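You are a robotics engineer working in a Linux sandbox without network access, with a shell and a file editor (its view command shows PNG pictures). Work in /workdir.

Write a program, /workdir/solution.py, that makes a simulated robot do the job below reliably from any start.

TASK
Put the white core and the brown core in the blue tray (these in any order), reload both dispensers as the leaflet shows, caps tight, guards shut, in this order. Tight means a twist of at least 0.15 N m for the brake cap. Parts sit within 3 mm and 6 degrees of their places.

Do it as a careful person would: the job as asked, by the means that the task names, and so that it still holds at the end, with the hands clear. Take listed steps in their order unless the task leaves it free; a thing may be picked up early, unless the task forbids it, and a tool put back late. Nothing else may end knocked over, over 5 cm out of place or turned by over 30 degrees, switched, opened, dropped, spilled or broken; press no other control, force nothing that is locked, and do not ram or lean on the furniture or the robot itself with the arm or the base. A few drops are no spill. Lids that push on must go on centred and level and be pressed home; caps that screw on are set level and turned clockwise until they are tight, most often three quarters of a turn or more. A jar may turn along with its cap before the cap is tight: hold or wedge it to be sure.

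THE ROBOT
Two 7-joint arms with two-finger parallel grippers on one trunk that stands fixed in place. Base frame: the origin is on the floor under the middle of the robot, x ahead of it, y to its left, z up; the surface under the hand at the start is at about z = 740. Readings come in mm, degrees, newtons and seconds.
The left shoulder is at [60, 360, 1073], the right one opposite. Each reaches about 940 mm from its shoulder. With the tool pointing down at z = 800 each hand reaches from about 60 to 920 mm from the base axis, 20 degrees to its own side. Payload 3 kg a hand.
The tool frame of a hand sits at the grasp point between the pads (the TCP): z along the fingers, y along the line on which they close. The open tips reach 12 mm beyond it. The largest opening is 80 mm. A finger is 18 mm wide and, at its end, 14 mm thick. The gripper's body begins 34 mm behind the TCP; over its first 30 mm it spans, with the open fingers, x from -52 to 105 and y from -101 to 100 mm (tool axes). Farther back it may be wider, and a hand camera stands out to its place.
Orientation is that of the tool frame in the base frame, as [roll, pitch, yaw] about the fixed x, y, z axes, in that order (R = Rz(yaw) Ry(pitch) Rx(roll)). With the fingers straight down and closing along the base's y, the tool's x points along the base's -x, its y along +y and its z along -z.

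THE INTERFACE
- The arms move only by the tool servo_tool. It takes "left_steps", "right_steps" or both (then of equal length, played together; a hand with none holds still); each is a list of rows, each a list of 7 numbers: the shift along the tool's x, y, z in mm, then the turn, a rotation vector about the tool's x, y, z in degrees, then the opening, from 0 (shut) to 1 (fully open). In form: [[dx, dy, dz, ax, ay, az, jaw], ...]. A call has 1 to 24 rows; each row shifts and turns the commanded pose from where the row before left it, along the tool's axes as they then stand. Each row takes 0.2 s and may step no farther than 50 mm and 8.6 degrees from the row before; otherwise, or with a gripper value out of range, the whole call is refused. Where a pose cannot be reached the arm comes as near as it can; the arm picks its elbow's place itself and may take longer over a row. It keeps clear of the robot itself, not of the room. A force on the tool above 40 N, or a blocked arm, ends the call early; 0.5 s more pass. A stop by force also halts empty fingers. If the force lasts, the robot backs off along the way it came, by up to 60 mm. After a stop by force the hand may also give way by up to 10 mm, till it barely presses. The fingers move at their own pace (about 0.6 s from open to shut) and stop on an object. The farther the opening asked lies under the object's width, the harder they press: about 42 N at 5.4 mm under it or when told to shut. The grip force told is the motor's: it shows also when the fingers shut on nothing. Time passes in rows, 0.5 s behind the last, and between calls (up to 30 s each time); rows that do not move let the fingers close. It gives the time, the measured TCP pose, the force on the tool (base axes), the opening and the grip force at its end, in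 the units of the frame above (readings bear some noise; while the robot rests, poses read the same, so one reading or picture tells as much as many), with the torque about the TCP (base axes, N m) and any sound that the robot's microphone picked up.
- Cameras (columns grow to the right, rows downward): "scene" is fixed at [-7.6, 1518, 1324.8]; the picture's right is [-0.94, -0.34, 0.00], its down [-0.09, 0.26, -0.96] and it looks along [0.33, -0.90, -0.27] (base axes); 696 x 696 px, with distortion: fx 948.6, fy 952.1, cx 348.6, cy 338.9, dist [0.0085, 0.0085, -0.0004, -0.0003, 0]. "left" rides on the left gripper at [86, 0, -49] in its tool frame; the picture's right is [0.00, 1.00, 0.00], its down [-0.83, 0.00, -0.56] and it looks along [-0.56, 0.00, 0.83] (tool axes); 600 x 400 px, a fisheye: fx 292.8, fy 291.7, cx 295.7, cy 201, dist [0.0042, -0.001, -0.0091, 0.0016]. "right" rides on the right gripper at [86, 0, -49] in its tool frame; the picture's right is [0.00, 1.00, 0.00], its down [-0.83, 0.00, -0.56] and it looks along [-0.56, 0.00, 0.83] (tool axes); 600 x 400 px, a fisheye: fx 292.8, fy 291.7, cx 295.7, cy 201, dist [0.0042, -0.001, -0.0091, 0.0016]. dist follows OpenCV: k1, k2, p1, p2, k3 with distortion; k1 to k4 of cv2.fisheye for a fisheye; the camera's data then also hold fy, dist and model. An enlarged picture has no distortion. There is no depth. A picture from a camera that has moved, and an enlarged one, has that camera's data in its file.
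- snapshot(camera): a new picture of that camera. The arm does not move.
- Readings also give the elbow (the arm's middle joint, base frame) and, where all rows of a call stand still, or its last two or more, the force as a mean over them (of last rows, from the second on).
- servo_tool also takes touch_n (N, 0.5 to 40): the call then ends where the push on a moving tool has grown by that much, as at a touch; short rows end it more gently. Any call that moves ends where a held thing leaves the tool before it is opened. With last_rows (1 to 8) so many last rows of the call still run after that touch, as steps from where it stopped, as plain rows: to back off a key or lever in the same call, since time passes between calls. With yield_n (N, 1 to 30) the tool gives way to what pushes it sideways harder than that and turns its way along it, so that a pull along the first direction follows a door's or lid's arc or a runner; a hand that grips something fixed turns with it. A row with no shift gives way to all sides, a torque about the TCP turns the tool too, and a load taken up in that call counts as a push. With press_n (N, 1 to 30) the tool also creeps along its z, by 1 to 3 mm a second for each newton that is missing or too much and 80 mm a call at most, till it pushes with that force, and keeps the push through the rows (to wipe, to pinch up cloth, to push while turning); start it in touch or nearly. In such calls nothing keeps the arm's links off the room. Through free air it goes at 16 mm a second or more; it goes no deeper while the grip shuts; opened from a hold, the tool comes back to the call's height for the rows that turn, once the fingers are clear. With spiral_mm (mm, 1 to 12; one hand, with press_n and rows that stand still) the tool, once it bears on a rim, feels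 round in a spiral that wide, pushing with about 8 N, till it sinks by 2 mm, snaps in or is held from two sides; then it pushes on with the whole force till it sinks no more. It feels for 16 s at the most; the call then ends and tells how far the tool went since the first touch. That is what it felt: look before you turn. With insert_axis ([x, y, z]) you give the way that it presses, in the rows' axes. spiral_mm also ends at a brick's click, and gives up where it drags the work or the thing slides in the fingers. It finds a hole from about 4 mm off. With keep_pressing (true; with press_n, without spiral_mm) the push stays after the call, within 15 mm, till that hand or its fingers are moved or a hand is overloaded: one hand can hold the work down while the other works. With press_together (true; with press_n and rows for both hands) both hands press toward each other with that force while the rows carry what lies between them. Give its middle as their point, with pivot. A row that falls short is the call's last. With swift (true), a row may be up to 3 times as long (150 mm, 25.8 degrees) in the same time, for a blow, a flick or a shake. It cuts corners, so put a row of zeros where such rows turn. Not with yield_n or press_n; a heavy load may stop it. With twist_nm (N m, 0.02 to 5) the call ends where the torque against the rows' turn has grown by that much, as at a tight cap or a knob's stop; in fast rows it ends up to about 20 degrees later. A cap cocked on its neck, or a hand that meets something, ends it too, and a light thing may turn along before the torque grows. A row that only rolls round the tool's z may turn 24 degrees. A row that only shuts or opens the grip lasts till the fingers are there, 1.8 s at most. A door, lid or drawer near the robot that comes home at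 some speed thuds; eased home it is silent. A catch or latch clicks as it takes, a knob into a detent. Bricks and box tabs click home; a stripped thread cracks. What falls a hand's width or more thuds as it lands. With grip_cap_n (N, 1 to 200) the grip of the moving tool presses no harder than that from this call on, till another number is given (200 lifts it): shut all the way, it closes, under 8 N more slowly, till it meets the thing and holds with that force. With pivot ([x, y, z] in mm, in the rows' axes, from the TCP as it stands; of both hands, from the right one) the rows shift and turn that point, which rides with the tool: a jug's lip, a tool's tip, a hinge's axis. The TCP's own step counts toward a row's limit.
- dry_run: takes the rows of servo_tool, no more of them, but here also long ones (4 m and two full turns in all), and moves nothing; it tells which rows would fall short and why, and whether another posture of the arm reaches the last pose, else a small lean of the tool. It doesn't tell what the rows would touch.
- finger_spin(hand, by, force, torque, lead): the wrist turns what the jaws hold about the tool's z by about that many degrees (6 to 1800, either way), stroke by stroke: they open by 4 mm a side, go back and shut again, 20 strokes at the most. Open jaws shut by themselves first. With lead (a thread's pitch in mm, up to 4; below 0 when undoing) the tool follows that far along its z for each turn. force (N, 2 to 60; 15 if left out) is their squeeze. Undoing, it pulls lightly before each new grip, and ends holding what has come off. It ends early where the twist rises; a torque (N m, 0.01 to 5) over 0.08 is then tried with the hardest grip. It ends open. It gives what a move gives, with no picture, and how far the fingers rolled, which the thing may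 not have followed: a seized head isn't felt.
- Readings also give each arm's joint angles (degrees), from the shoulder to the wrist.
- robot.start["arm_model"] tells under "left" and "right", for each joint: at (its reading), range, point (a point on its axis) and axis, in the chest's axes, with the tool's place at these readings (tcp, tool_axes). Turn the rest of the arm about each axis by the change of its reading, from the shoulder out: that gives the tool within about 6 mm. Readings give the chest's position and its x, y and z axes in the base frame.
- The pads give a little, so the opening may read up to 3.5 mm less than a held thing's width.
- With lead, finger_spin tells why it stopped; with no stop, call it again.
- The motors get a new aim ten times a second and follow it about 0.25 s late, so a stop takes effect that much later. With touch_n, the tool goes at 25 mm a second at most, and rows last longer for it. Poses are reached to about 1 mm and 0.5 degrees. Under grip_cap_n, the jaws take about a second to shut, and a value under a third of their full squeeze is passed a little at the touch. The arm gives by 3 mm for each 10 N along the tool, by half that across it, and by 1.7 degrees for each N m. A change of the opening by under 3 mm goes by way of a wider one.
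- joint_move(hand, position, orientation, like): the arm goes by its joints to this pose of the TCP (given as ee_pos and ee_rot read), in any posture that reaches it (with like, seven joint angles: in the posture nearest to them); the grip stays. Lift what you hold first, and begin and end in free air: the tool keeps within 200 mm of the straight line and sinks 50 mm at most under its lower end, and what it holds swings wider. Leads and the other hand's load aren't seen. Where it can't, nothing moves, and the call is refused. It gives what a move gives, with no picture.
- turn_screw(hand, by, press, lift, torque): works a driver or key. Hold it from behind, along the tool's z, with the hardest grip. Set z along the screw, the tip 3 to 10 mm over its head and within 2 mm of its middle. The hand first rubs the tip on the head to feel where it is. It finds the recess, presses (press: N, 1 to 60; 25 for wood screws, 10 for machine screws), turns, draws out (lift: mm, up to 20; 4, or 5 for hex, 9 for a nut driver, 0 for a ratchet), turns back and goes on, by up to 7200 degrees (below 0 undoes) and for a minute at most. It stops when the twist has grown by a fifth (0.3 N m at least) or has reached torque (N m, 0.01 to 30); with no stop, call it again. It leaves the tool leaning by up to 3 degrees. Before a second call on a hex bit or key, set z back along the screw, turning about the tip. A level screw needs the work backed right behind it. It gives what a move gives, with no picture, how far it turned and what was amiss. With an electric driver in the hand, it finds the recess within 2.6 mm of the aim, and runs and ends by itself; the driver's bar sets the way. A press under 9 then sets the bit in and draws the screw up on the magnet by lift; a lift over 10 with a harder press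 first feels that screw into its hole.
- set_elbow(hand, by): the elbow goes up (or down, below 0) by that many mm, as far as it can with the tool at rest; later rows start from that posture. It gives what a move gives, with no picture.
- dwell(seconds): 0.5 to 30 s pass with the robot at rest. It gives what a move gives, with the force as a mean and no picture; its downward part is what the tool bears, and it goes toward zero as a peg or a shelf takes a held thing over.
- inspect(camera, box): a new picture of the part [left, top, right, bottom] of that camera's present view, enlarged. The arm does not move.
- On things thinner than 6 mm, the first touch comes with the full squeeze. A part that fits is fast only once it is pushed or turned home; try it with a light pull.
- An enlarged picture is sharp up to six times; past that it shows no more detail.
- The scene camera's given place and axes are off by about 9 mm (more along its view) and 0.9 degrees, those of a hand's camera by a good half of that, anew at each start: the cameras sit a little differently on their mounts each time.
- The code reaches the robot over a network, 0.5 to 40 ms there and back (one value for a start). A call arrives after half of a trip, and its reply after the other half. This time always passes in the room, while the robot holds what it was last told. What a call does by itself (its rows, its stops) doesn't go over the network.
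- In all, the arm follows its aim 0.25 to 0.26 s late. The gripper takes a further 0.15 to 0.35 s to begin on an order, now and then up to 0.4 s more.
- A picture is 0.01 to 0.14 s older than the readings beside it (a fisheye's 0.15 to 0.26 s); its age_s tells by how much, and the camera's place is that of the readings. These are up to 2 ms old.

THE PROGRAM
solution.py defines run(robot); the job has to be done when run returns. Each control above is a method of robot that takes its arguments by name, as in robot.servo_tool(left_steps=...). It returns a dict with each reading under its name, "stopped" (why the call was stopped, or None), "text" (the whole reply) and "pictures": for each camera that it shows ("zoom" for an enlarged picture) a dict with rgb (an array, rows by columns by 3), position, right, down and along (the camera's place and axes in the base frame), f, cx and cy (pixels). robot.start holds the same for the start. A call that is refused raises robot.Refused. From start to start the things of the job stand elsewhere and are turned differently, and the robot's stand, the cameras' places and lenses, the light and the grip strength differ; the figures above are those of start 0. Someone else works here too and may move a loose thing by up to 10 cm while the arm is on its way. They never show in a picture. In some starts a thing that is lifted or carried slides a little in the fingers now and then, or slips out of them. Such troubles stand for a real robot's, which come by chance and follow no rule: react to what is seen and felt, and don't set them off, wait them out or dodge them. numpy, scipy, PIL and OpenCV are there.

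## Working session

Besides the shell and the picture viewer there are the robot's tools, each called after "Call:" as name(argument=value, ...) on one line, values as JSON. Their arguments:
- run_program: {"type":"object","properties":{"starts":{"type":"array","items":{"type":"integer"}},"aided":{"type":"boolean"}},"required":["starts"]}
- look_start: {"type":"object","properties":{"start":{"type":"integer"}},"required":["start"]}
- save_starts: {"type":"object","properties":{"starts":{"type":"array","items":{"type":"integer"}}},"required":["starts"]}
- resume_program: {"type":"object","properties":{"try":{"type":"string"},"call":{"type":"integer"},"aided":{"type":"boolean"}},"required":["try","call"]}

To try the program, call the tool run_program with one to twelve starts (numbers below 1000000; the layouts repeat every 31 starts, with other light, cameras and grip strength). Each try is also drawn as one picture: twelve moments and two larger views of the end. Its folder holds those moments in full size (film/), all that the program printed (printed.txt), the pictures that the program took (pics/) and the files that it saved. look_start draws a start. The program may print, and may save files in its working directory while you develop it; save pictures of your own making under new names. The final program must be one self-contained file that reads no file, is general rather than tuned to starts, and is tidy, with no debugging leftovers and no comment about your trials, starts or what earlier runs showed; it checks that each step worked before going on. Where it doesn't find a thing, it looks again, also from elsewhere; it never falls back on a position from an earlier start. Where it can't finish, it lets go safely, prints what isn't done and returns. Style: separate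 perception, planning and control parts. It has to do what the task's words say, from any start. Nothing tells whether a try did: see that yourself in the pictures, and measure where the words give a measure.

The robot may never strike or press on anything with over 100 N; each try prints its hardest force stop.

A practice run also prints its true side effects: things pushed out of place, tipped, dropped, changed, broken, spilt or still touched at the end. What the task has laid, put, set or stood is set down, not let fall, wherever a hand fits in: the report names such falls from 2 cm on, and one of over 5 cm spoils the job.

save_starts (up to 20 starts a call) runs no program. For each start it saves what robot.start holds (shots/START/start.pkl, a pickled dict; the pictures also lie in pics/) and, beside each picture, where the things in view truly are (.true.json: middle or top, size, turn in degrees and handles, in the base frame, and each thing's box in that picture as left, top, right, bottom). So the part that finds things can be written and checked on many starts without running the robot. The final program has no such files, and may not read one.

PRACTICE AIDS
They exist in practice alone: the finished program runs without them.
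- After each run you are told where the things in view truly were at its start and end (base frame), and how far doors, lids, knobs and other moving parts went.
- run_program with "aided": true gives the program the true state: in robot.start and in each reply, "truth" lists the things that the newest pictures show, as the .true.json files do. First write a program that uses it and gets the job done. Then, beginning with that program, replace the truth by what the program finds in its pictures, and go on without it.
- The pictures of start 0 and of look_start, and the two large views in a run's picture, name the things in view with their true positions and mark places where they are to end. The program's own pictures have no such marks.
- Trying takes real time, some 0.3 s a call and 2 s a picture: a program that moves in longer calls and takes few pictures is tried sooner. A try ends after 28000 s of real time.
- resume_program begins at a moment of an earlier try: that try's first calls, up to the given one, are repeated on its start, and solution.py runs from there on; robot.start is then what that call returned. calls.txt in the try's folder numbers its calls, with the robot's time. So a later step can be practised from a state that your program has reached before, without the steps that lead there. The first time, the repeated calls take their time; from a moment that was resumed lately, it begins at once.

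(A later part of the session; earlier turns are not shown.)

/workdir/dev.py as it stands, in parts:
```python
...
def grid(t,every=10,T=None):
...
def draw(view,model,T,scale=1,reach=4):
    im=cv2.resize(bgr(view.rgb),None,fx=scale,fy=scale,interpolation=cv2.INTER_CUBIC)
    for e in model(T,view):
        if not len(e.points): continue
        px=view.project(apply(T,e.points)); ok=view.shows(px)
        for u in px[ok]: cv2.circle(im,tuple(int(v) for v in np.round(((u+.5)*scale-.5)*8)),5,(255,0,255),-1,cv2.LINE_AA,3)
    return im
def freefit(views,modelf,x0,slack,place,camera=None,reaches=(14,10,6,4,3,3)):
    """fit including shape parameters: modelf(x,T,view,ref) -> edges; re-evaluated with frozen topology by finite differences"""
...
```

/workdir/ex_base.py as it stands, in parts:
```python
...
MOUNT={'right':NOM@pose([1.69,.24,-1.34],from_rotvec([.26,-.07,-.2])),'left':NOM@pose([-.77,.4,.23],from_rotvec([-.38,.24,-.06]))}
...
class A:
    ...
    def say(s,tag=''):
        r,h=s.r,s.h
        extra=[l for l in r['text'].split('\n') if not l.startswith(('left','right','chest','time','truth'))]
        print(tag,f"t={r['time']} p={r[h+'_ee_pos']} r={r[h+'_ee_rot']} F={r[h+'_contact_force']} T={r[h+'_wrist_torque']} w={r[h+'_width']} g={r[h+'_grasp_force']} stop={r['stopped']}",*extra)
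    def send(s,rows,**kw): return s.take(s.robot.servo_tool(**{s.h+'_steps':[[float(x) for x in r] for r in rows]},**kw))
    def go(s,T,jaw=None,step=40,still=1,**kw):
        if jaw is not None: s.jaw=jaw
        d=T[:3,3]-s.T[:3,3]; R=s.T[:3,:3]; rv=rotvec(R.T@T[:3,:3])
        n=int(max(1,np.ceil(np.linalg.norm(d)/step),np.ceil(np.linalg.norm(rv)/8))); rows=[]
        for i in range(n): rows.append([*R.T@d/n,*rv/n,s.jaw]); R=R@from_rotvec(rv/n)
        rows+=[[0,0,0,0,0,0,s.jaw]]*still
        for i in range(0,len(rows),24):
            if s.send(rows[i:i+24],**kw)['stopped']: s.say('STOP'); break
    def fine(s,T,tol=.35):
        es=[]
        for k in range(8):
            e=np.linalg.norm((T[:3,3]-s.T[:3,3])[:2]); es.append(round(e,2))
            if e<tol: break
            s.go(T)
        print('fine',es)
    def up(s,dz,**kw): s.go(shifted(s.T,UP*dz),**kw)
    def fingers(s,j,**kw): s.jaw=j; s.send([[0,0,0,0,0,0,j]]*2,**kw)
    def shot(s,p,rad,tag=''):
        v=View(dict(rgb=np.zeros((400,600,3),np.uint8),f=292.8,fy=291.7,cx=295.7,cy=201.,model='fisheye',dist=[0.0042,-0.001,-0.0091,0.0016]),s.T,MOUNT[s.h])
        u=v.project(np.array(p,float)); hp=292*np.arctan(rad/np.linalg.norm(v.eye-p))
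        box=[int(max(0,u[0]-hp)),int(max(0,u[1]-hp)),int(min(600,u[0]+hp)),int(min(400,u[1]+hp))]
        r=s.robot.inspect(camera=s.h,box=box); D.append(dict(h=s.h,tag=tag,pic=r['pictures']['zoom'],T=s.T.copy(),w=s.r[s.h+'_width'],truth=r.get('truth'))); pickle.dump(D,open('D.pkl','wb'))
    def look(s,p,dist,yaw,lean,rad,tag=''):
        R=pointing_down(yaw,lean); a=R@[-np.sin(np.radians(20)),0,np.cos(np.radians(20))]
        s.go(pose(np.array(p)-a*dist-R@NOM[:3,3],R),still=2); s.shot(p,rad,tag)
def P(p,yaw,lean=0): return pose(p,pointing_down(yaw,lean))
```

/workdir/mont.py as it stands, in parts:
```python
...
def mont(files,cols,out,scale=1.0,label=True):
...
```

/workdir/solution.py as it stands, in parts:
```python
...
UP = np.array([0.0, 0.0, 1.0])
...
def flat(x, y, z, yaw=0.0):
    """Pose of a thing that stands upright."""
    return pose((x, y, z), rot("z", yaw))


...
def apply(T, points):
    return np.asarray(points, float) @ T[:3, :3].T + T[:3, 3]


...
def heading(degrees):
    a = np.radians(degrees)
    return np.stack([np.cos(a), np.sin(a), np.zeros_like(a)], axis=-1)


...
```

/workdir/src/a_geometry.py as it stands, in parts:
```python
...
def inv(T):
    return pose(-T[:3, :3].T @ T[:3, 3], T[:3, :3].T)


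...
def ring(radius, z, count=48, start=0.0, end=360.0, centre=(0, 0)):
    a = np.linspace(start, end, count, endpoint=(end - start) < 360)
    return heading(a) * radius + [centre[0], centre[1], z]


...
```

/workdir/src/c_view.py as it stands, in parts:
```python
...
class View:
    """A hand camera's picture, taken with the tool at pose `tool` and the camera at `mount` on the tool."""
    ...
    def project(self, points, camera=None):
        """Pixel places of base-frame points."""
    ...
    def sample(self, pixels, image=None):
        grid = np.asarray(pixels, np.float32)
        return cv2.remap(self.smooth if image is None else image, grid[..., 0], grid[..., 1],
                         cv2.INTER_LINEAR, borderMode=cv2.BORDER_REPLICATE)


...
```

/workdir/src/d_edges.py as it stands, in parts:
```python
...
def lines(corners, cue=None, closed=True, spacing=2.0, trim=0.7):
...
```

```bash
cd /workdir; cat dev.py ex_base.py ex.py mont.py
```

```text
import glob,pickle,json,sys
for f in sorted(glob.glob('/workdir/src/*.py')): exec(compile(open(f).read(),f,'exec'))
np.set_printoptions(precision=2,suppress=True,linewidth=200)
from mont import mont
def save(name,rgb): cv2.imwrite('/workdir/v/'+name,np.clip(rgb,0,255).astype(np.uint8)[...,::-1])
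def bgr(rgb): return np.ascontiguousarray(np.clip(rgb,0,255).astype(np.uint8)[...,::-1])
def loadpic(path):
    d=json.load(open(path.replace('.png','.json'))); d['rgb']=cv2.imread(path)[...,::-1].copy(); return d
def grid(t,every=10,T=None):
    im=bgr(t.rgb); lo=t.low
    for k in (0,1):
        a=np.ceil(lo[k]/every)*every
        while (a-lo[k])/t.step<im.shape[k]:
            i=int(round((a-lo[k])/t.step))
            if k==0: im[i,::4]=255; cv2.putText(im,str(int(a)),(0,i),0,0.35,(0,255,255),1)
            else: im[::4,i]=255; cv2.putText(im,str(int(a)),(i,10),0,0.35,(0,255,255),1)
            a+=every
    return im
def draw(view,model,T,scale=1,reach=4):
    im=cv2.resize(bgr(view.rgb),None,fx=scale,fy=scale,interpolation=cv2.INTER_CUBIC)
    for e in model(T,view):
        if not len(e.points): continue
        px=view.project(apply(T,e.points)); ok=view.shows(px)
        for u in px[ok]: cv2.circle(im,tuple(int(v) for v in np.round(((u+.5)*scale-.5)*8)),5,(255,0,255),-1,cv2.LINE_AA,3)
    return im
def freefit(views,modelf,x0,slack,place,camera=None,reaches=(14,10,6,4,3,3)):
    """fit including shape parameters: modelf(x,T,view,ref) -> edges; re-evaluated with frozen topology by finite differences"""
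    x=np.array(x0,float); slack=np.array(slack,float)
    for reach in reaches:
        M=[]
        for v in views:
            if camera: v.pose=camera(x,v)
            T=place(x,v)
            for verts_f,kind,cue in modelf(v):
                V=verts_f(x)
                if kind=='hull':
                    idx=cv2.convexHull(v.project(apply(T,V)).astype(np.float32),clockwise=True,returnPoints=False)[:,0]; closed=True
                else: idx=np.arange(len(V)); closed=kind=='loop'
                I,J,F=[],[],[]
                for a,b in zip(idx if closed else idx[:-1],np.roll(idx,-1)):
                    L=np.linalg.norm(V[b]-V[a]); n=max(1,int(L/2))
                    for f in (np.linspace(.7,L-.7,n)/L if n>1 else [.5]): I.append(a);J.append(b);F.append(f)
                I,J,F=np.array(I),np.array(J),np.array(F)[:,None]
                P=V[I]*(1-F)+V[J]*F
                p,u,n,_=find_edges(v,T,Edges(P,P+.2*unit(V[J]-V[I]),cue),reach)
                if not len(p): continue
                k=np.argmin(np.linalg.norm(p[:,None]-P[None],axis=-1),1)
                M.append((v,verts_f,I[k],J[k],F[k],u,n))
        def res(y):
            out=[];cache={};cc={}
            for v,vf,I,J,F,u,n in M:
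                if vf not in cache: cache[vf]=vf(y)
                if id(v) not in cc: cc[id(v)]=(place(y,v),camera(y,v) if camera else None)
                V=cache[vf]; T,c=cc[id(v)]
                out.append(((v.project(apply(T,V[I]*(1-F)+V[J]*F),c)-u)*n).sum(1))
            return np.concatenate(out)
        x=least_squares(lambda y:np.r_[res(y),(y-x0)/slack],x,loss='cauchy',f_scale=max(.6,reach/5),x_scale=slack,max_nfev=40).x
        r=res(x); print(reach,len(r),np.median(np.abs(r)),(np.abs(r)<1.3).mean())
    if camera:
        for v in views: v.pose=camera(x,v)
    return x
import pickle
_a=np.arctan2(.5625,.8268)
NOM=pose([86,0,-49],np.column_stack([[0,1,0],[-np.cos(_a),0,-np.sin(_a)],[-np.sin(_a),0,np.cos(_a)]]))
MOUNT={'right':NOM@pose([1.69,.24,-1.34],from_rotvec([.26,-.07,-.2])),'left':NOM@pose([-.77,.4,.23],from_rotvec([-.38,.24,-.06]))}
np.set_printoptions(precision=2,suppress=True,linewidth=200)
D=[]
class A:
    def __init__(s,robot,h): s.robot,s.h=robot,h; s.take(robot.start); s.jaw=0.0 if s.r[h+'_grasp_force']>3 else min(1,s.r[h+'_width']/80); s.fish=None
    def take(s,r):
        s.r=r; s.T=pose(r[s.h+'_ee_pos'],rot('xyz',r[s.h+'_ee_rot'])); return r
    def say(s,tag=''):
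        r,h=s.r,s.h
        extra=[l for l in r['text'].split('\n') if not l.startswith(('left','right','chest','time','truth'))]
        print(tag,f"t={r['time']} p={r[h+'_ee_pos']} r={r[h+'_ee_rot']} F={r[h+'_contact_force']} T={r[h+'_wrist_torque']} w={r[h+'_width']} g={r[h+'_grasp_force']} stop={r['stopped']}",*extra)
    def send(s,rows,**kw): return s.take(s.robot.servo_tool(**{s.h+'_steps':[[float(x) for x in r] for r in rows]},**kw))
    def go(s,T,jaw=None,step=40,still=1,**kw):
        if jaw is not None: s.jaw=jaw
        d=T[:3,3]-s.T[:3,3]; R=s.T[:3,:3]; rv=rotvec(R.T@T[:3,:3])
        n=int(max(1,np.ceil(np.linalg.norm(d)/step),np.ceil(np.linalg.norm(rv)/8))); rows=[]
        for i in range(n): rows.append([*R.T@d/n,*rv/n,s.jaw]); R=R@from_rotvec(rv/n)
        rows+=[[0,0,0,0,0,0,s.jaw]]*still
        for i in range(0,len(rows),24):
            if s.send(rows[i:i+24],**kw)['stopped']: s.say('STOP'); break
    def fine(s,T,tol=.35):
        es=[]
        for k in range(8):
            e=np.linalg.norm((T[:3,3]-s.T[:3,3])[:2]); es.append(round(e,2))
            if e<tol: break
            s.go(T)
        print('fine',es)
    def up(s,dz,**kw): s.go(shifted(s.T,UP*dz),**kw)
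    def fingers(s,j,**kw): s.jaw=j; s.send([[0,0,0,0,0,0,j]]*2,**kw)
    def shot(s,p,rad,tag=''):
        v=View(dict(rgb=np.zeros((400,600,3),np.uint8),f=292.8,fy=291.7,cx=295.7,cy=201.,model='fisheye',dist=[0.0042,-0.001,-0.0091,0.0016]),s.T,MOUNT[s.h])
        u=v.project(np.array(p,float)); hp=292*np.arctan(rad/np.linalg.norm(v.eye-p))
        box=[int(max(0,u[0]-hp)),int(max(0,u[1]-hp)),int(min(600,u[0]+hp)),int(min(400,u[1]+hp))]
        r=s.robot.inspect(camera=s.h,box=box); D.append(dict(h=s.h,tag=tag,pic=r['pictures']['zoom'],T=s.T.copy(),w=s.r[s.h+'_width'],truth=r.get('truth'))); pickle.dump(D,open('D.pkl','wb'))
    def look(s,p,dist,yaw,lean,rad,tag=''):
        R=pointing_down(yaw,lean); a=R@[-np.sin(np.radians(20)),0,np.cos(np.radians(20))]
        s.go(pose(np.array(p)-a*dist-R@NOM[:3,3],R),still=2); s.shot(p,rad,tag)
def P(p,yaw,lean=0): return pose(p,pointing_down(yaw,lean))
def run(robot):
    L,R=A(robot,'left'),A(robot,'right')
    R.go(P([450,-400,1000],0))
    hub=np.array([520.1,263.4,740]); g=hub+heading(32.)*40.2+UP*40
    L.go(P(g+UP*60,-58),jaw=.2); L.fine(P(g+UP*60,-58)); L.shot(hub+UP*48,65,'hover core')
    L.go(P(g,-58),touch_n=4); L.say('down')
    L.fingers(0); L.say('grip')
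    L.up(45,step=10); L.say('lift'); L.shot(hub+UP*93,65,'held core')
    L.go(P([700,-245,830],-58)); L.say('carry')
    L.go(P([700,-245,775],-58),touch_n=3); L.say('set')
    L.fingers(.2); L.up(100)
    L.go(P([560,260,950],0),jaw=1)
    c=apply(flat(*hub,122),[40,-10,25])
    for yaw,lean,dist in ((0,20,260),(0,-20,260),(70,-15,260),(-70,-15,260),(-140,-15,260),(-180,-5,260),(-100,15,260)): L.look(c,dist,yaw,lean,100,'disp')
    L.look(hub+UP*30,200,0,20,50,'hub'); L.look(hub+UP*30,200,32,-25,50,'hub')
    g=hub+UP*40
    L.go(P(g+UP*100,-58),jaw=.3)
    L.go(P(g+UP*50,-58)); L.fine(P(g+UP*50,-58)); L.shot(hub+UP*30,70,'hover disp')
    L.go(P(g,-58),touch_n=4); L.say('down')
    L.fingers(0); L.say('grip')
    L.up(80,step=15); L.say('lift'); L.shot(L.T[:3,3]-UP*15,90,'held disp')
    L.go(P([600,200,870],-120)); n=np.array([643.2,55.3,792.])
    L.go(P(n+UP*60,180)); L.go(P(n+UP*15,180)); L.fine(P(n+UP*15,180)); L.shot(L.T[:3,3]-UP*15,90,'held disp')
    L.go(P(n-UP*3,180),touch_n=5,step=3); L.say('set')
    L.fingers(.3); L.say('open'); L.up(100)
    L.look([690,40,770],260,-90,0,100,'placed')
import sys,cv2,numpy as np
def mont(files,cols,out,scale=1.0,label=True):
    ims=[cv2.imread(f) if isinstance(f,str) else f for f in files]
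    ims=[cv2.resize(i,None,fx=scale,fy=scale,interpolation=cv2.INTER_AREA if scale<1 else cv2.INTER_CUBIC) for i in ims]
    h=max(i.shape[0] for i in ims); w=max(i.shape[1] for i in ims)
    rows=(len(ims)+cols-1)//cols
    M=np.zeros((rows*h,cols*w,3),np.uint8)
    for k,i in enumerate(ims):
        r,c=divmod(k,cols); M[r*h:r*h+i.shape[0],c*w:c*w+i.shape[1]]=i
        if label and isinstance(files[k],str): cv2.putText(M,files[k][-28:],(c*w+3,r*h+12),0,0.4,(0,255,255),1)
    cv2.imwrite(out,M)
if __name__=='__main__':
    mont(sys.argv[4:],int(sys.argv[2]),sys.argv[1],float(sys.argv[3]))
```

View /workdir/start0/pics/000_scene.png

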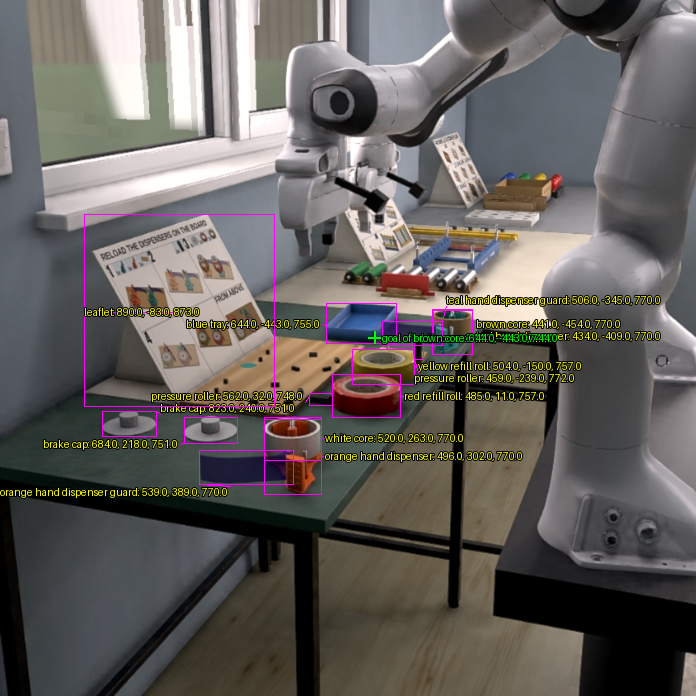

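```bash
cd /workdir; ls -t v | head -50; ls shots/0 shots/0/pics; cat shots/0/pics/000_scene.true.json | head -c 3500
```

```text
a.png
c.png
b.png
shots/0:
pics
start.pkl

shots/0/pics:
000_left.json
000_left.png
000_left.true.json
000_right.json
000_right.png
000_right.true.json
000_scene.json
000_scene.png
000_scene.true.json
{"time_s": 0.0, "things": [{"name": "white core", "centre": [520.0, 263.0, 770.0], "size": [85.0, 85.0, 36.0], "yaw": -128.0, "tilt": 0, "foot_top_z": [752.0, 788.0], "box": [264, 417, 321, 460]}, {"name": "scrap tray", "top": [644.0, -443.0, 744.0], "size": [209.0, 109.0], "yaw": -86.0}, {"name": "brown core", "centre": [441.0, -454.0, 770.0], "size": [85.0, 85.0, 36.0], "yaw": -81.0, "tilt": 0, "foot_top_z": [752.0, 788.0], "box": [433, 310, 472, 336]}, {"name": "orange hand dispenser", "centre": [496.0, 302.0, 770.0], "size": [88.0, 178.0, 61.0], "yaw": 32.0, "tilt": 0, "foot_top_z": [740.0, 801.0], "box": [264, 419, 321, 494]}, {"name": "pressure roller", "centre": [562.0, 32.0, 748.0], "size": [17.0, 17.0, 36.0], "yaw": 88.0, "tilt": 90, "foot_top_z": [737.0, 759.0], "box": [309, 393, 332, 405]}, {"name": "yellow refill roll", "centre": [504.0, -150.0, 757.0], "size": [120.0, 120.0, 35.0], "yaw": 90.0, "tilt": 0, "foot_top_z": [740.0, 775.0], "box": [352, 349, 414, 384]}, {"name": "teal hand dispenser", "centre": [434.0, -409.0, 770.0], "size": [88.0, 178.0, 61.0], "yaw": 9.0, "tilt": 0, "foot_top_z": [740.0, 801.0], "box": [432, 309, 472, 354]}, {"name": "pressure roller", "centre": [459.0, -239.0, 772.0], "size": [17.0, 17.0, 36.0], "yaw": -68.0, "tilt": 0, "foot_top_z": [754.0, 790.0], "box": [414, 339, 423, 359]}, {"name": "red refill roll", "centre": [485.0, 11.0, 757.0], "size": [120.0, 120.0, 35.0], "yaw": -81.0, "tilt": 0, "foot_top_z":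 [740.0, 775.0], "box": [332, 374, 400, 417]}, {"name": "brake cap", "centre": [823.0, 240.0, 751.0], "size": [86.0, 86.0, 23.0], "yaw": 174.0, "tilt": 0, "foot_top_z": [740.0, 763.0], "box": [102, 411, 156, 436]}, {"name": "brake cap", "centre": [684.0, 218.0, 751.0], "size": [86.0, 86.0, 23.0], "yaw": 122.0, "tilt": 0, "foot_top_z": [740.0, 763.0], "box": [184, 417, 237, 443]}, {"name": "teal hand dispenser guard", "centre": [506.0, -345.0, 770.0], "handles": [[566.0, -352.0, 772.0]], "moves": "turns", "axis": [0.0, 0.0, 1.0], "pivot": [446.0, -360.0, 765.0], "now": 70.0, "shut_open": [14.0, 70.0], "box": [382, 321, 442, 345]}, {"name": "blue tray", "centre": [644.0, -443.0, 755.0], "size": [215.0, 115.0, 30.0], "yaw": -86.0, "tilt": 0, "foot_top_z": [740.0, 770.0], "box": [326, 303, 396, 343]}, {"name": "orange hand dispenser guard", "centre": [539.0, 389.0, 770.0], "handles": [[596.0, 405.0, 772.0]], "moves": "turns", "axis": [0.0, 0.0, 1.0], "pivot": [489.0, 352.0, 765.0], "now": 70.0, "shut_open": [14.0, 70.0], "box": [199, 450, 293, 484]}, {"name": "leaflet", "centre": [890.0, -83.0, 873.0], "size": [420.0, 193.0, 265.0], "yaw": -90.0, "tilt": 0, "foot_top_z": [740.0, 1005.0], "box": [84, 214, 274, 406]}]}
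```

```bash
cd /workdir; python3 - <<'E'
s=open('ex_base.py').read()
s=s.replace("""            if s.send(rows[i:i+24],**kw)['stopped']: s.say('STOP'); break
""","""            if s.send(rows[i:i+24],**kw)['stopped']: s.say('STOP'); break
        else:
            if np.linalg.norm(s.T[:3,3]-T[:3,3])>5: s.say('SHORT'); raise SystemExit
""")
open('ex_base.py','w').write(s)
E
cat > ex.py <<'E'
def run(robot):
    L,R=A(robot,'left'),A(robot,'right')
    R.go(P([450,-400,1000],0))
    hub=np.array([520.1,263.4,740]); g=hub+heading(32.)*40.2+UP*40
    L.go(P(g+UP*60,-58),jaw=.2); L.fine(P(g+UP*60,-58),.6)
    L.go(P(g,-58),touch_n=4); L.say('down')
    L.fingers(0); L.say('grip')
    L.up(80,step=20); L.say('lift')
    q=np.array([715,-45,780.2])+heading(90.)*40.2
    L.go(P(q+UP*80,0)); L.go(P(q+UP*8,0))
    L.go(P(q-UP*3,0),touch_n=3); L.say('set')
    L.fingers(.2); L.up(100)
    L.go(P([560,260,950],0),jaw=1)
    c=apply(flat(*hub,122),[40,-10,25])
    for yaw,lean,dist in ((0,20,260),(0,-20,260),(70,-15,260),(-70,-15,260),(-140,-15,260),(-180,-5,260),(-100,15,260)): L.look(c,dist,yaw,lean,100,'disp')
    L.look(hub+UP*30,200,0,20,50,'hub'); L.look(hub+UP*30,200,32,-25,50,'hub')
    g=hub+UP*40
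    L.go(P(g+UP*100,-58),jaw=.3)
    L.go(P(g+UP*50,-58)); L.fine(P(g+UP*50,-58),.6); L.shot(hub+UP*30,70,'hover disp')
    L.go(P(g,-58),touch_n=4); L.say('down')
    L.fingers(0); L.say('grip')
    L.up(80,step=15); L.say('lift'); L.shot(L.T[:3,3]-UP*15,90,'held disp')
    L.go(P([600,200,870],-120)); n=np.array([643.2,55.3,792.])
    L.go(P(n+UP*60,180)); L.go(P(n+UP*15,180)); L.fine(P(n+UP*15,180),.6); L.shot(L.T[:3,3]-UP*15,90,'held disp')
    L.go(P(n-UP*3,180),touch_n=5,step=3); L.say('set')
    L.fingers(.3); L.say('open'); L.up(100)
    L.look([690,40,770],260,-90,0,100,'placed')
E
cat src/*.py ex_base.py ex.py > solution.py
```

```text
(no output)
```

Call:
run_program(starts=[0], aided=true)

```text
start 0: the program ran to its end; ended at 76 s after 50 calls; force stops 0; side effects: none; picture: runs/010_start0/film.png
truly, at the start (base frame, mm): white core middle [520.0, 263.0, 770.0], turned -128.0 degrees; scrap tray top [644.0, -443.0, 744.0], turned -86.0 degrees; brown core middle [441.0, -454.0, 770.0], turned -81.0 degrees; orange hand dispenser middle [496.0, 302.0, 770.0], turned 32.0 degrees; pressure roller middle [562.0, 32.0, 748.0], turned 88.0 degrees; yellow refill roll middle [504.0, -150.0, 757.0], turned 90.0 degrees; teal hand dispenser middle [434.0, -409.0, 770.0], turned 9.0 degrees; pressure roller middle [459.0, -239.0, 772.0], turned -68.0 degrees; red refill roll middle [485.0, 11.0, 757.0], turned -81.0 degrees; brake cap middle [823.0, 240.0, 751.0], turned 174.0 degrees; brake cap middle [684.0, 218.0, 751.0], turned 122.0 degrees; teal hand dispenser guard middle [506.0, -345.0, 770.0], turned to 70.0 degrees (shut 14.0, open 70.0); blue tray middle [644.0, -443.0, 755.0], turned -86.0 degrees; orange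 hand dispenser guard middle [539.0, 389.0, 770.0], turned to 70.0 degrees (shut 14.0, open 70.0); leaflet middle [890.0, -83.0, 873.0], turned -90.0 degrees
truly, at the end (base frame, mm): white core middle [716.0, -44.0, 770.0], turned -70.0 degrees; scrap tray top [644.0, -443.0, 744.0], turned -86.0 degrees; brown core middle [441.0, -454.0, 770.0], turned -81.0 degrees; orange hand dispenser middle [695.0, 57.0, 791.0], turned -90.0 degrees; pressure roller middle [562.0, 32.0, 748.0], turned 88.0 degrees; yellow refill roll middle [504.0, -150.0, 757.0], turned 90.0 degrees; teal hand dispenser middle [434.0, -409.0, 770.0], turned 9.0 degrees; pressure roller middle [459.0, -239.0, 772.0], turned -68.0 degrees; red refill roll middle [485.0, 11.0, 757.0], turned -81.0 degrees; brake cap middle [823.0, 240.0, 751.0], turned 174.0 degrees; brake cap middle [684.0, 218.0, 751.0], turned 122.0 degrees; orange hand dispenser guard middle [754.0, -22.0, 806.0], turned to 77.1 degrees (shut 14.0, open 70.0); teal hand dispenser guard middle [506.0, -345.0, 770.0], turned to 70.0 degrees (shut 14.0, open 70.0); leaflet middle [890.0, -83.0, 873.0], turned -90.0 degrees; blue tray middle [644.0, -443.0, 755.0], turned -86.0 degrees
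truly, parts that move: teal hand dispenser guard turns from 14 (shut) to 70 (open) degrees: 70 at the start, 70 to 70 on the way, 70 at the end; orange hand dispenser guard turns from 14 (shut) to 70 (open) degrees: 70 at the start, 70 to 77.1 on the way, 77.1 at the end
=10.1 p=[553.0, 284.7, 861.2] r=[-179.8, -0.1, 122.4] F=[-0.2, -0.4, -0.1] T=[0.0, 0.02, 0.01] w=4.8 g=41.9 stop=None
STOP t=15.0 p=[715.6, -4.5, 781.6] r=[179.8, 0.2, -179.9] F=[0.1, -0.5, 0.2] T=[-0.01, 0.02, -0.01] w=4.8 g=41.6 stop=stopped in row 2 (left hand): the force on the tool changed by as much as was asked; the commanded pose now lies on the row's line, as far along as the tool got stopped in row 2 (left hand): the force on the tool changed by as much as was asked; the commanded pose now lies on the row's line, as far along as the tool got
set t=15.0 p=[715.6, -4.5, 781.6] r=[179.8, 0.2, -179.9] F=[0.1, -0.5, 0.2] T=[-0.01, 0.02, -0.01] w=4.8 g=41.6 stop=stopped in row 2 (left hand): the force on the tool changed by as much as was asked; the commanded pose now lies on the row's line, as far along as the tool got stopped in row 2 (left hand): the force on the tool changed by as much as was asked; the commanded pose now lies on the row's line, as far along as the tool got
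fine [np.float64(1.2), np.float64(0.71), np.float64(0.42)]
down t=55.6 p=[519.2, 262.4, 779.9] r=[179.7, 0.1, 121.9] F=[0.2, 0.9, -0.2] T=[0.0, 0.02, 0.02] w=23.9 g=0.1 stop=None
grip t=57.0 p=[519.2, 262.3, 779.9] r=[179.6, 0.1, 121.9] F=[0.2, 0.1, 0.3] T=[-0.02, 0.01, -0.01] w=13.4 g=41.7 stop=None
lift t=58.9 p=[520.8, 262.8, 860.5] r=[179.6, -0.2, 122.0] F=[-0.6, -0.2, -0.6] T=[-0.07, -0.03, 0.02] w=13.4 g=42.1 stop=None
fine [np.float64(1.84), np.float64(0.78), np.float64(1.4), np.float64(0.5)]
STOP t=69.4 p=[643.2, 55.9, 798.5] r=[179.9, -0.3, 0.1] F=[-0.2, 0.8, 1.3] T=[-0.18, -0.1, -0.03] w=13.5 g=42.4 stop=stopped in row 6 (left hand): the force on the tool changed by as much as was asked; the commanded pose now lies on the row's line, as far along as the tool got stopped in row 6 (left hand): the force on the tool changed by as much as was asked; the commanded pose now lies on the row's line, as far along as the tool got
set t=69.4 p=[643.2, 55.9, 798.5] r=[179.9, -0.3, 0.1] F=[-0.2, 0.8, 1.3] T=[-0.18, -0.1, -0.03] w=13.5 g=42.4 stop=stopped in row 6 (left hand): the force on the tool changed by as much as was asked; the commanded pose now lies on the row's line, as far along as the tool got stopped in row 6 (left hand): the force on the tool changed by as much as was asked; the commanded pose now lies on the row's line, as far along as the tool got
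open t=70.8 p=[642.4, 55.7, 797.9] r=[-179.3, 0.5, 0.1] F=[0.2, -0.5, -1.3] T=[0.01, 0.01, -0.01] w=24.3 g=0.1 stop=None
```

```bash
cd /workdir; ls runs/010_start0/pics | grep png | tr '\n' ' '; python3 mont.py v/a.png 3 0.8 $(ls runs/010_start0/pics/*zoom.png | head -9); python3 mont.py v/b.png 2 0.9 $(ls runs/010_start0/pics/*zoom.png | tail -4)
```

```text
000_left.png 000_right.png 000_scene.png 016_zoom.png 018_zoom.png 021_zoom.png 023_zoom.png 026_zoom.png 028_zoom.png 031_zoom.png 033_zoom.png 036_zoom.png 042_zoom.png 047_zoom.png 055_zoom.png 062_zoom.png 
```

View /workdir/v/a.png

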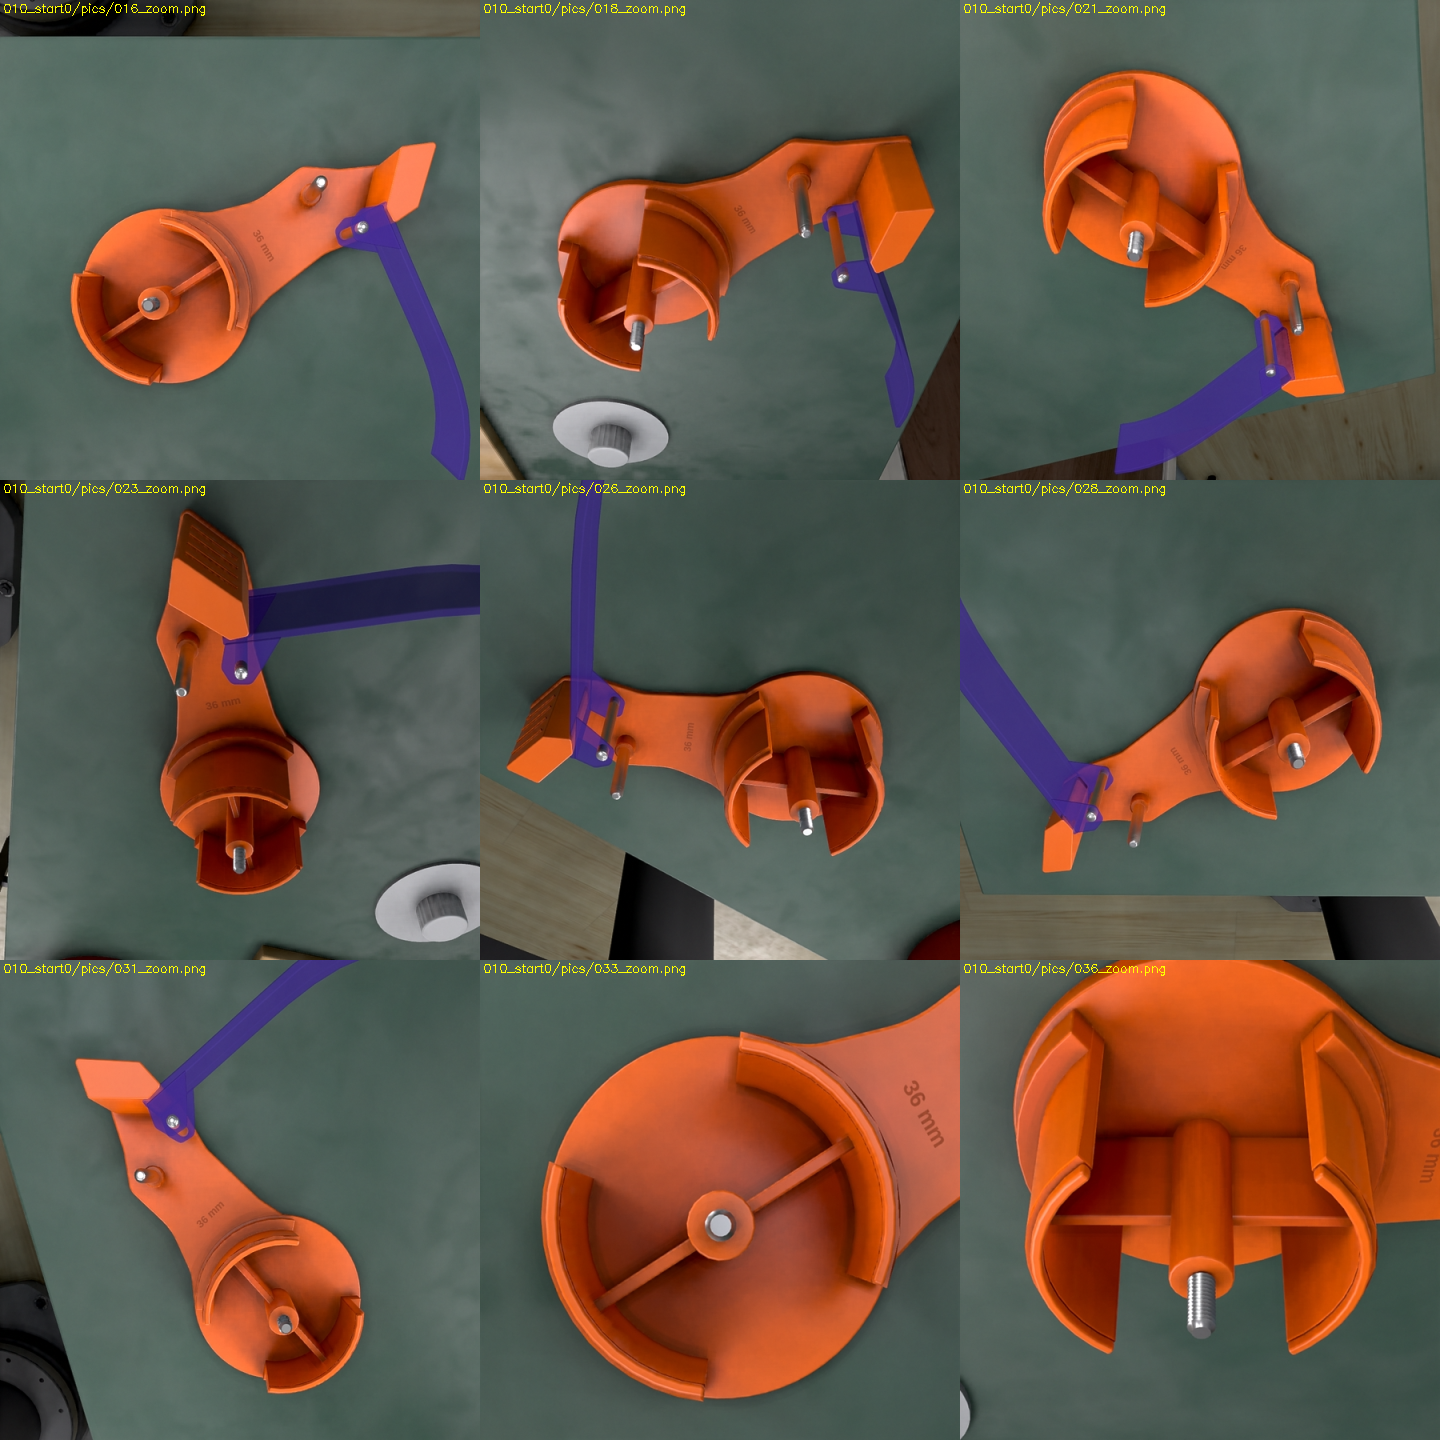

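View /workdir/v/b.png

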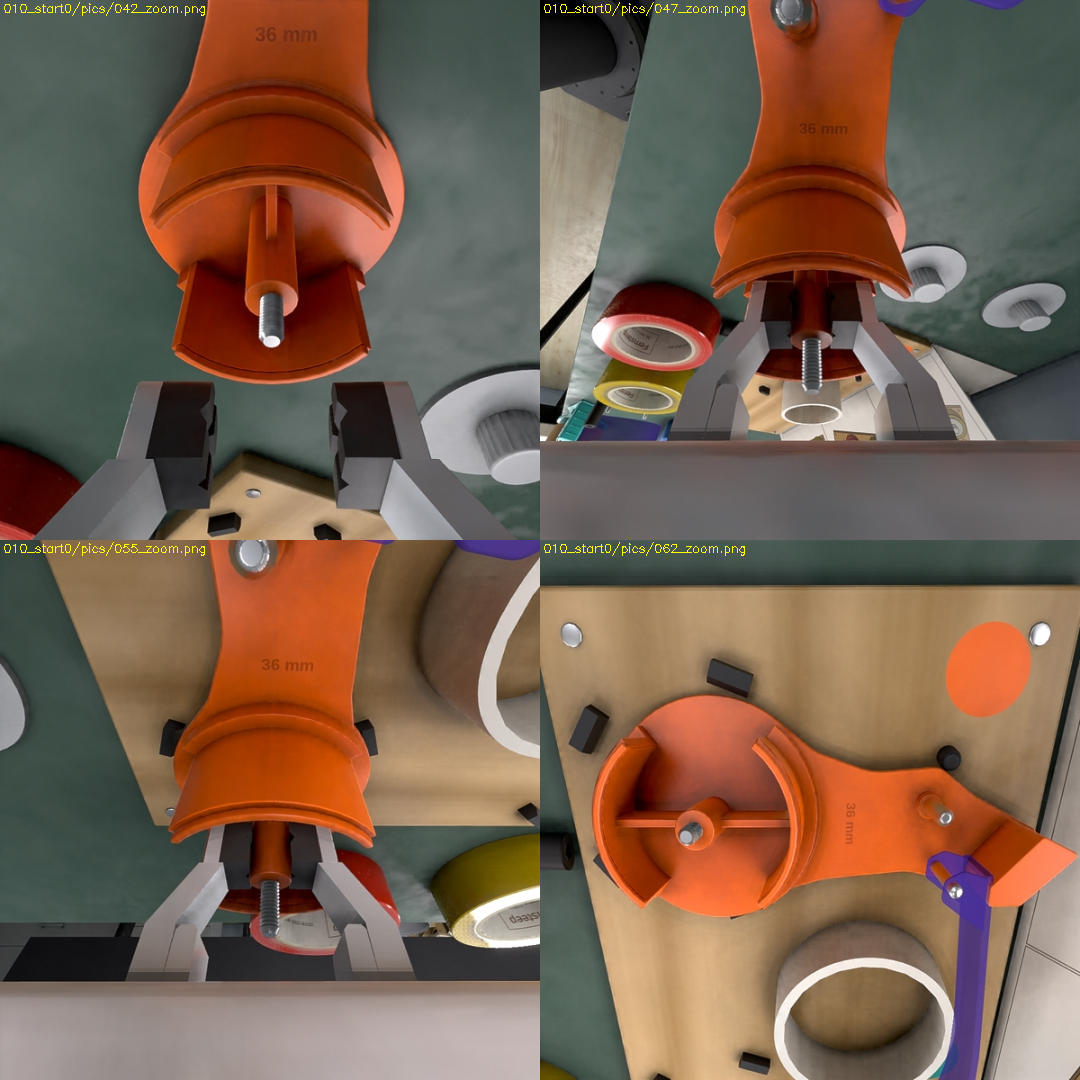

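```bash
cd /workdir; cat > t6.py <<'E'
from dev import *
exec(open('ex_base.py').read().split('class A')[0])
D=pickle.load(open('runs/010_start0/D.pkl','rb'))
V=[View(d['pic'],d['T'],MOUNT[d['h']]) for d in D]
T=flat(520.1,263.4,740,122)
def top(v,z,lo=(-55,-160),hi=(145,55),step=.25,T=T):
    x,y=np.meshgrid(np.arange(lo[0],hi[0],step),np.arange(lo[1],hi[1],step),indexing='ij')
    class t: pass
    t.rgb=v.sample(v.project(apply(T,np.dstack([x,y,np.full_like(x,z)]))),v.rgb.astype(np.float32)); t.low=np.array(lo,float); t.step=step
    return t
if __name__=='__main__':
    ims=[grid(top(V[i],4,(-55,-55),(145,55),.2)) for i in (0,5,6)]
    mont(ims,3,'v/a.png')
E
python3 t6.py
```

```text
(no output)
```

View /workdir/v/a.png

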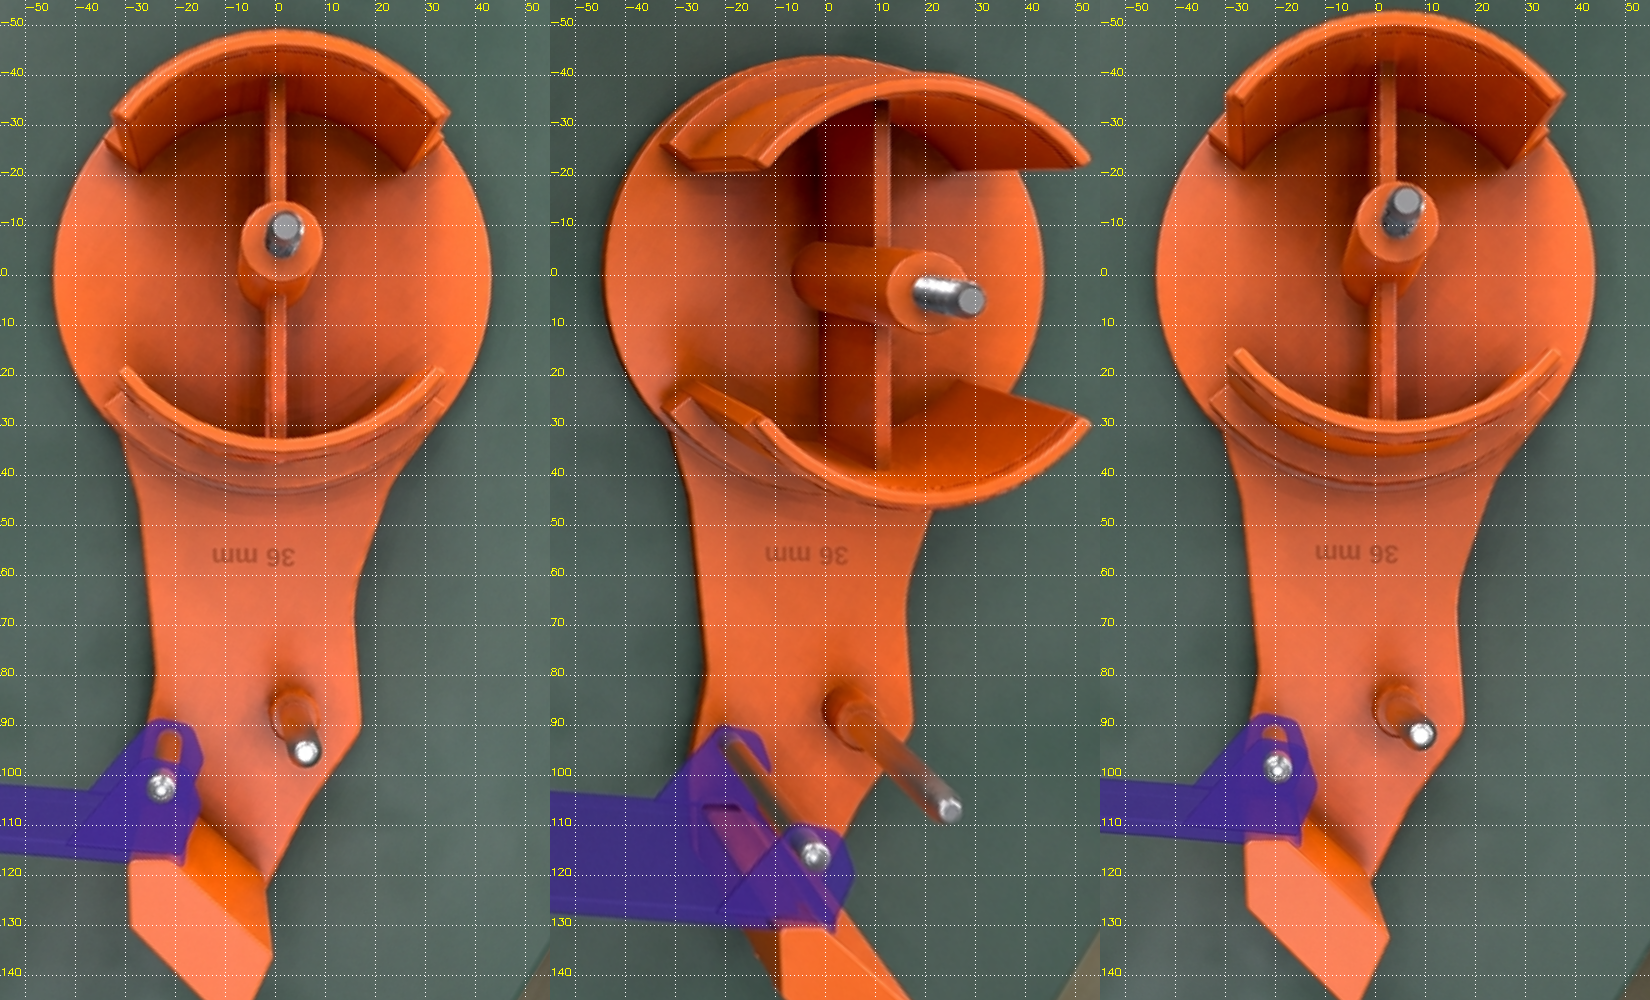

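```bash
cd /workdir; cat > t7.py <<'E'
from t6 import *
VV=V[:9]
LEFT=np.array([(30,31.5),(35,28),(42,23.3),(52,19.5),(60,16.7),(68,16),(80,16.5),(89,17.3),(93,16),(105,7),(119,-0.5)],float)
RIGHT=np.array([(31,-31.5),(38,-29),(45,-27),(60,-25.5),(80,-23.8),(88,-25)],float)
names='x y yaw rdisc z0 z1 rhub zhub rpost zpost rstud zstud pinx piny rpin zpin rin zin'.split()
x0=[520.1,263.4,122,43.7,0.5,3.5,36.5,45,7,47,2.4,61,87,3.7,2.7,45,33.7,46]+list(LEFT[:,1])+list(RIGHT[:,1])
sl=[2,2,2,1,1,1,1,2,1,2,.5,2,1,1,.5,2,1,2]+[1]*(len(LEFT)+len(RIGHT))
orange=lambda c:(c[...,0]-c[...,1])
disc=lambda x:np.vstack([ring(x[3],x[4],96),ring(x[3],x[5],96)])
f={}
def F(key,fn): return f.setdefault(key,fn)
def modelf(v):
    e=apply(inv(T),v.eye); out=[]
    # plate edge: top edge where facing away, bottom where facing the eye
    a=np.arange(46,315,12.)
    for a0 in a:
        n=heading(a0+6); k=4 if n@(e-n*44)>0 else 5
        out.append((F(('d',a0,k),lambda x,a0=a0,k=k:ring(x[3],x[k],4,a0,a0+12)),'open',orange))
    for P,o,sgn in ((LEFT,18,-1),(RIGHT,18+len(LEFT),1)):
        for i in range(len(P)-1):
            d=(P[i+1]-P[i])*sgn; n=np.array([d[1],-d[0]]); k=4 if n@(e[:2]-P[i])>0 else 5
            out.append((F((o,i,k),lambda x,P=P,o=o,i=i,k=k,sgn=sgn:np.array([[P[i,0],x[o+i],x[k]],[P[i+1,0],x[o+i+1],x[k]]])[::sgn]),'open',orange))
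    out.append((F('post',lambda x:ring(x[8],x[9],24)),'loop',None))
    out.append((F('stud',lambda x:ring(x[10],x[11],16)),'loop',None))
    out.append((F('pin',lambda x:ring(x[14],x[15],16,centre=x[12:14])),'loop',None))
    for a0 in list(np.arange(-48,48,12.))+list(np.arange(132,228,12.)):
        n=heading(a0+6)
        if n@(e-n*36)<0: out.append((F(('h',a0),lambda x,a0=a0:ring(x[6],x[7],4,a0,a0+12)),'open',None))
        else: out.append((F(('i',a0),lambda x,a0=a0:ring(x[16],x[17],4,a0,a0+12)),'open',None))
    return out
x=freefit(VV,modelf,x0,sl,lambda x,v:flat(x[0],x[1],740,x[2]),reaches=(6,4,3,3))
print({n:round(float(v),2) for n,v in zip(names,x)}); print(np.c_[LEFT[:,0],x[18:18+len(LEFT)]].tolist(),np.c_[RIGHT[:,0],x[18+len(LEFT):]].tolist())
ims=[]
for v in [V[1],V[3],V[7],V[8]]:
    m=lambda TT,v:[lines(vf(x),closed=k=='loop',spacing=1,trim=0) for vf,k,c in modelf(v)]
    ims.append(draw(v,m,flat(x[0],x[1],740,x[2]),1.3))
mont(ims,2,'v/a.png')
E
time python3 t7.py
```

```text
6 1912 0.7788552338181978 0.6746861924686193
4 1899 0.716230861159297 0.69826224328594
3 1886 0.6664586745797367 0.7009544008483564
3 1887 0.6646051358772805 0.7000529941706413
{'x': 520.36, 'y': 263.17, 'yaw': 122.35, 'rdisc': 43.88, 'z0': -0.12, 'z1': 3.65, 'rhub': 36.79, 'zhub': 44.17, 'rpost': 6.9, 'zpost': 46.55, 'rstud': 2.02, 'zstud': 60.85, 'pinx': 86.8, 'piny': 3.56, 'rpin': 1.81, 'zpin': 45.83, 'rin': 33.69, 'zin': 45.81}
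[[30.0, 32.37712091152698], [35.0, 28.295804049297004], [42.0, 23.193499842240413], [52.0, 19.604768125101433], [60.0, 16.816921673309185], [68.0, 15.533429402638605], [80.0, 16.478347706321383], [89.0, 17.11403617442587], [93.0, 16.01923790175749], [105.0, 7.070773740109807], [119.0, -0.10588815729944875]] [[31.0, -30.917490685182226], [38.0, -28.927467148097268], [45.0, -27.136409919446663], [60.0, -25.405268410375], [80.0, -23.706867780843634], [88.0, -25.135360932266806]]
real	0m30.301s
user	0m33.215s
sys	0m0.136s
```

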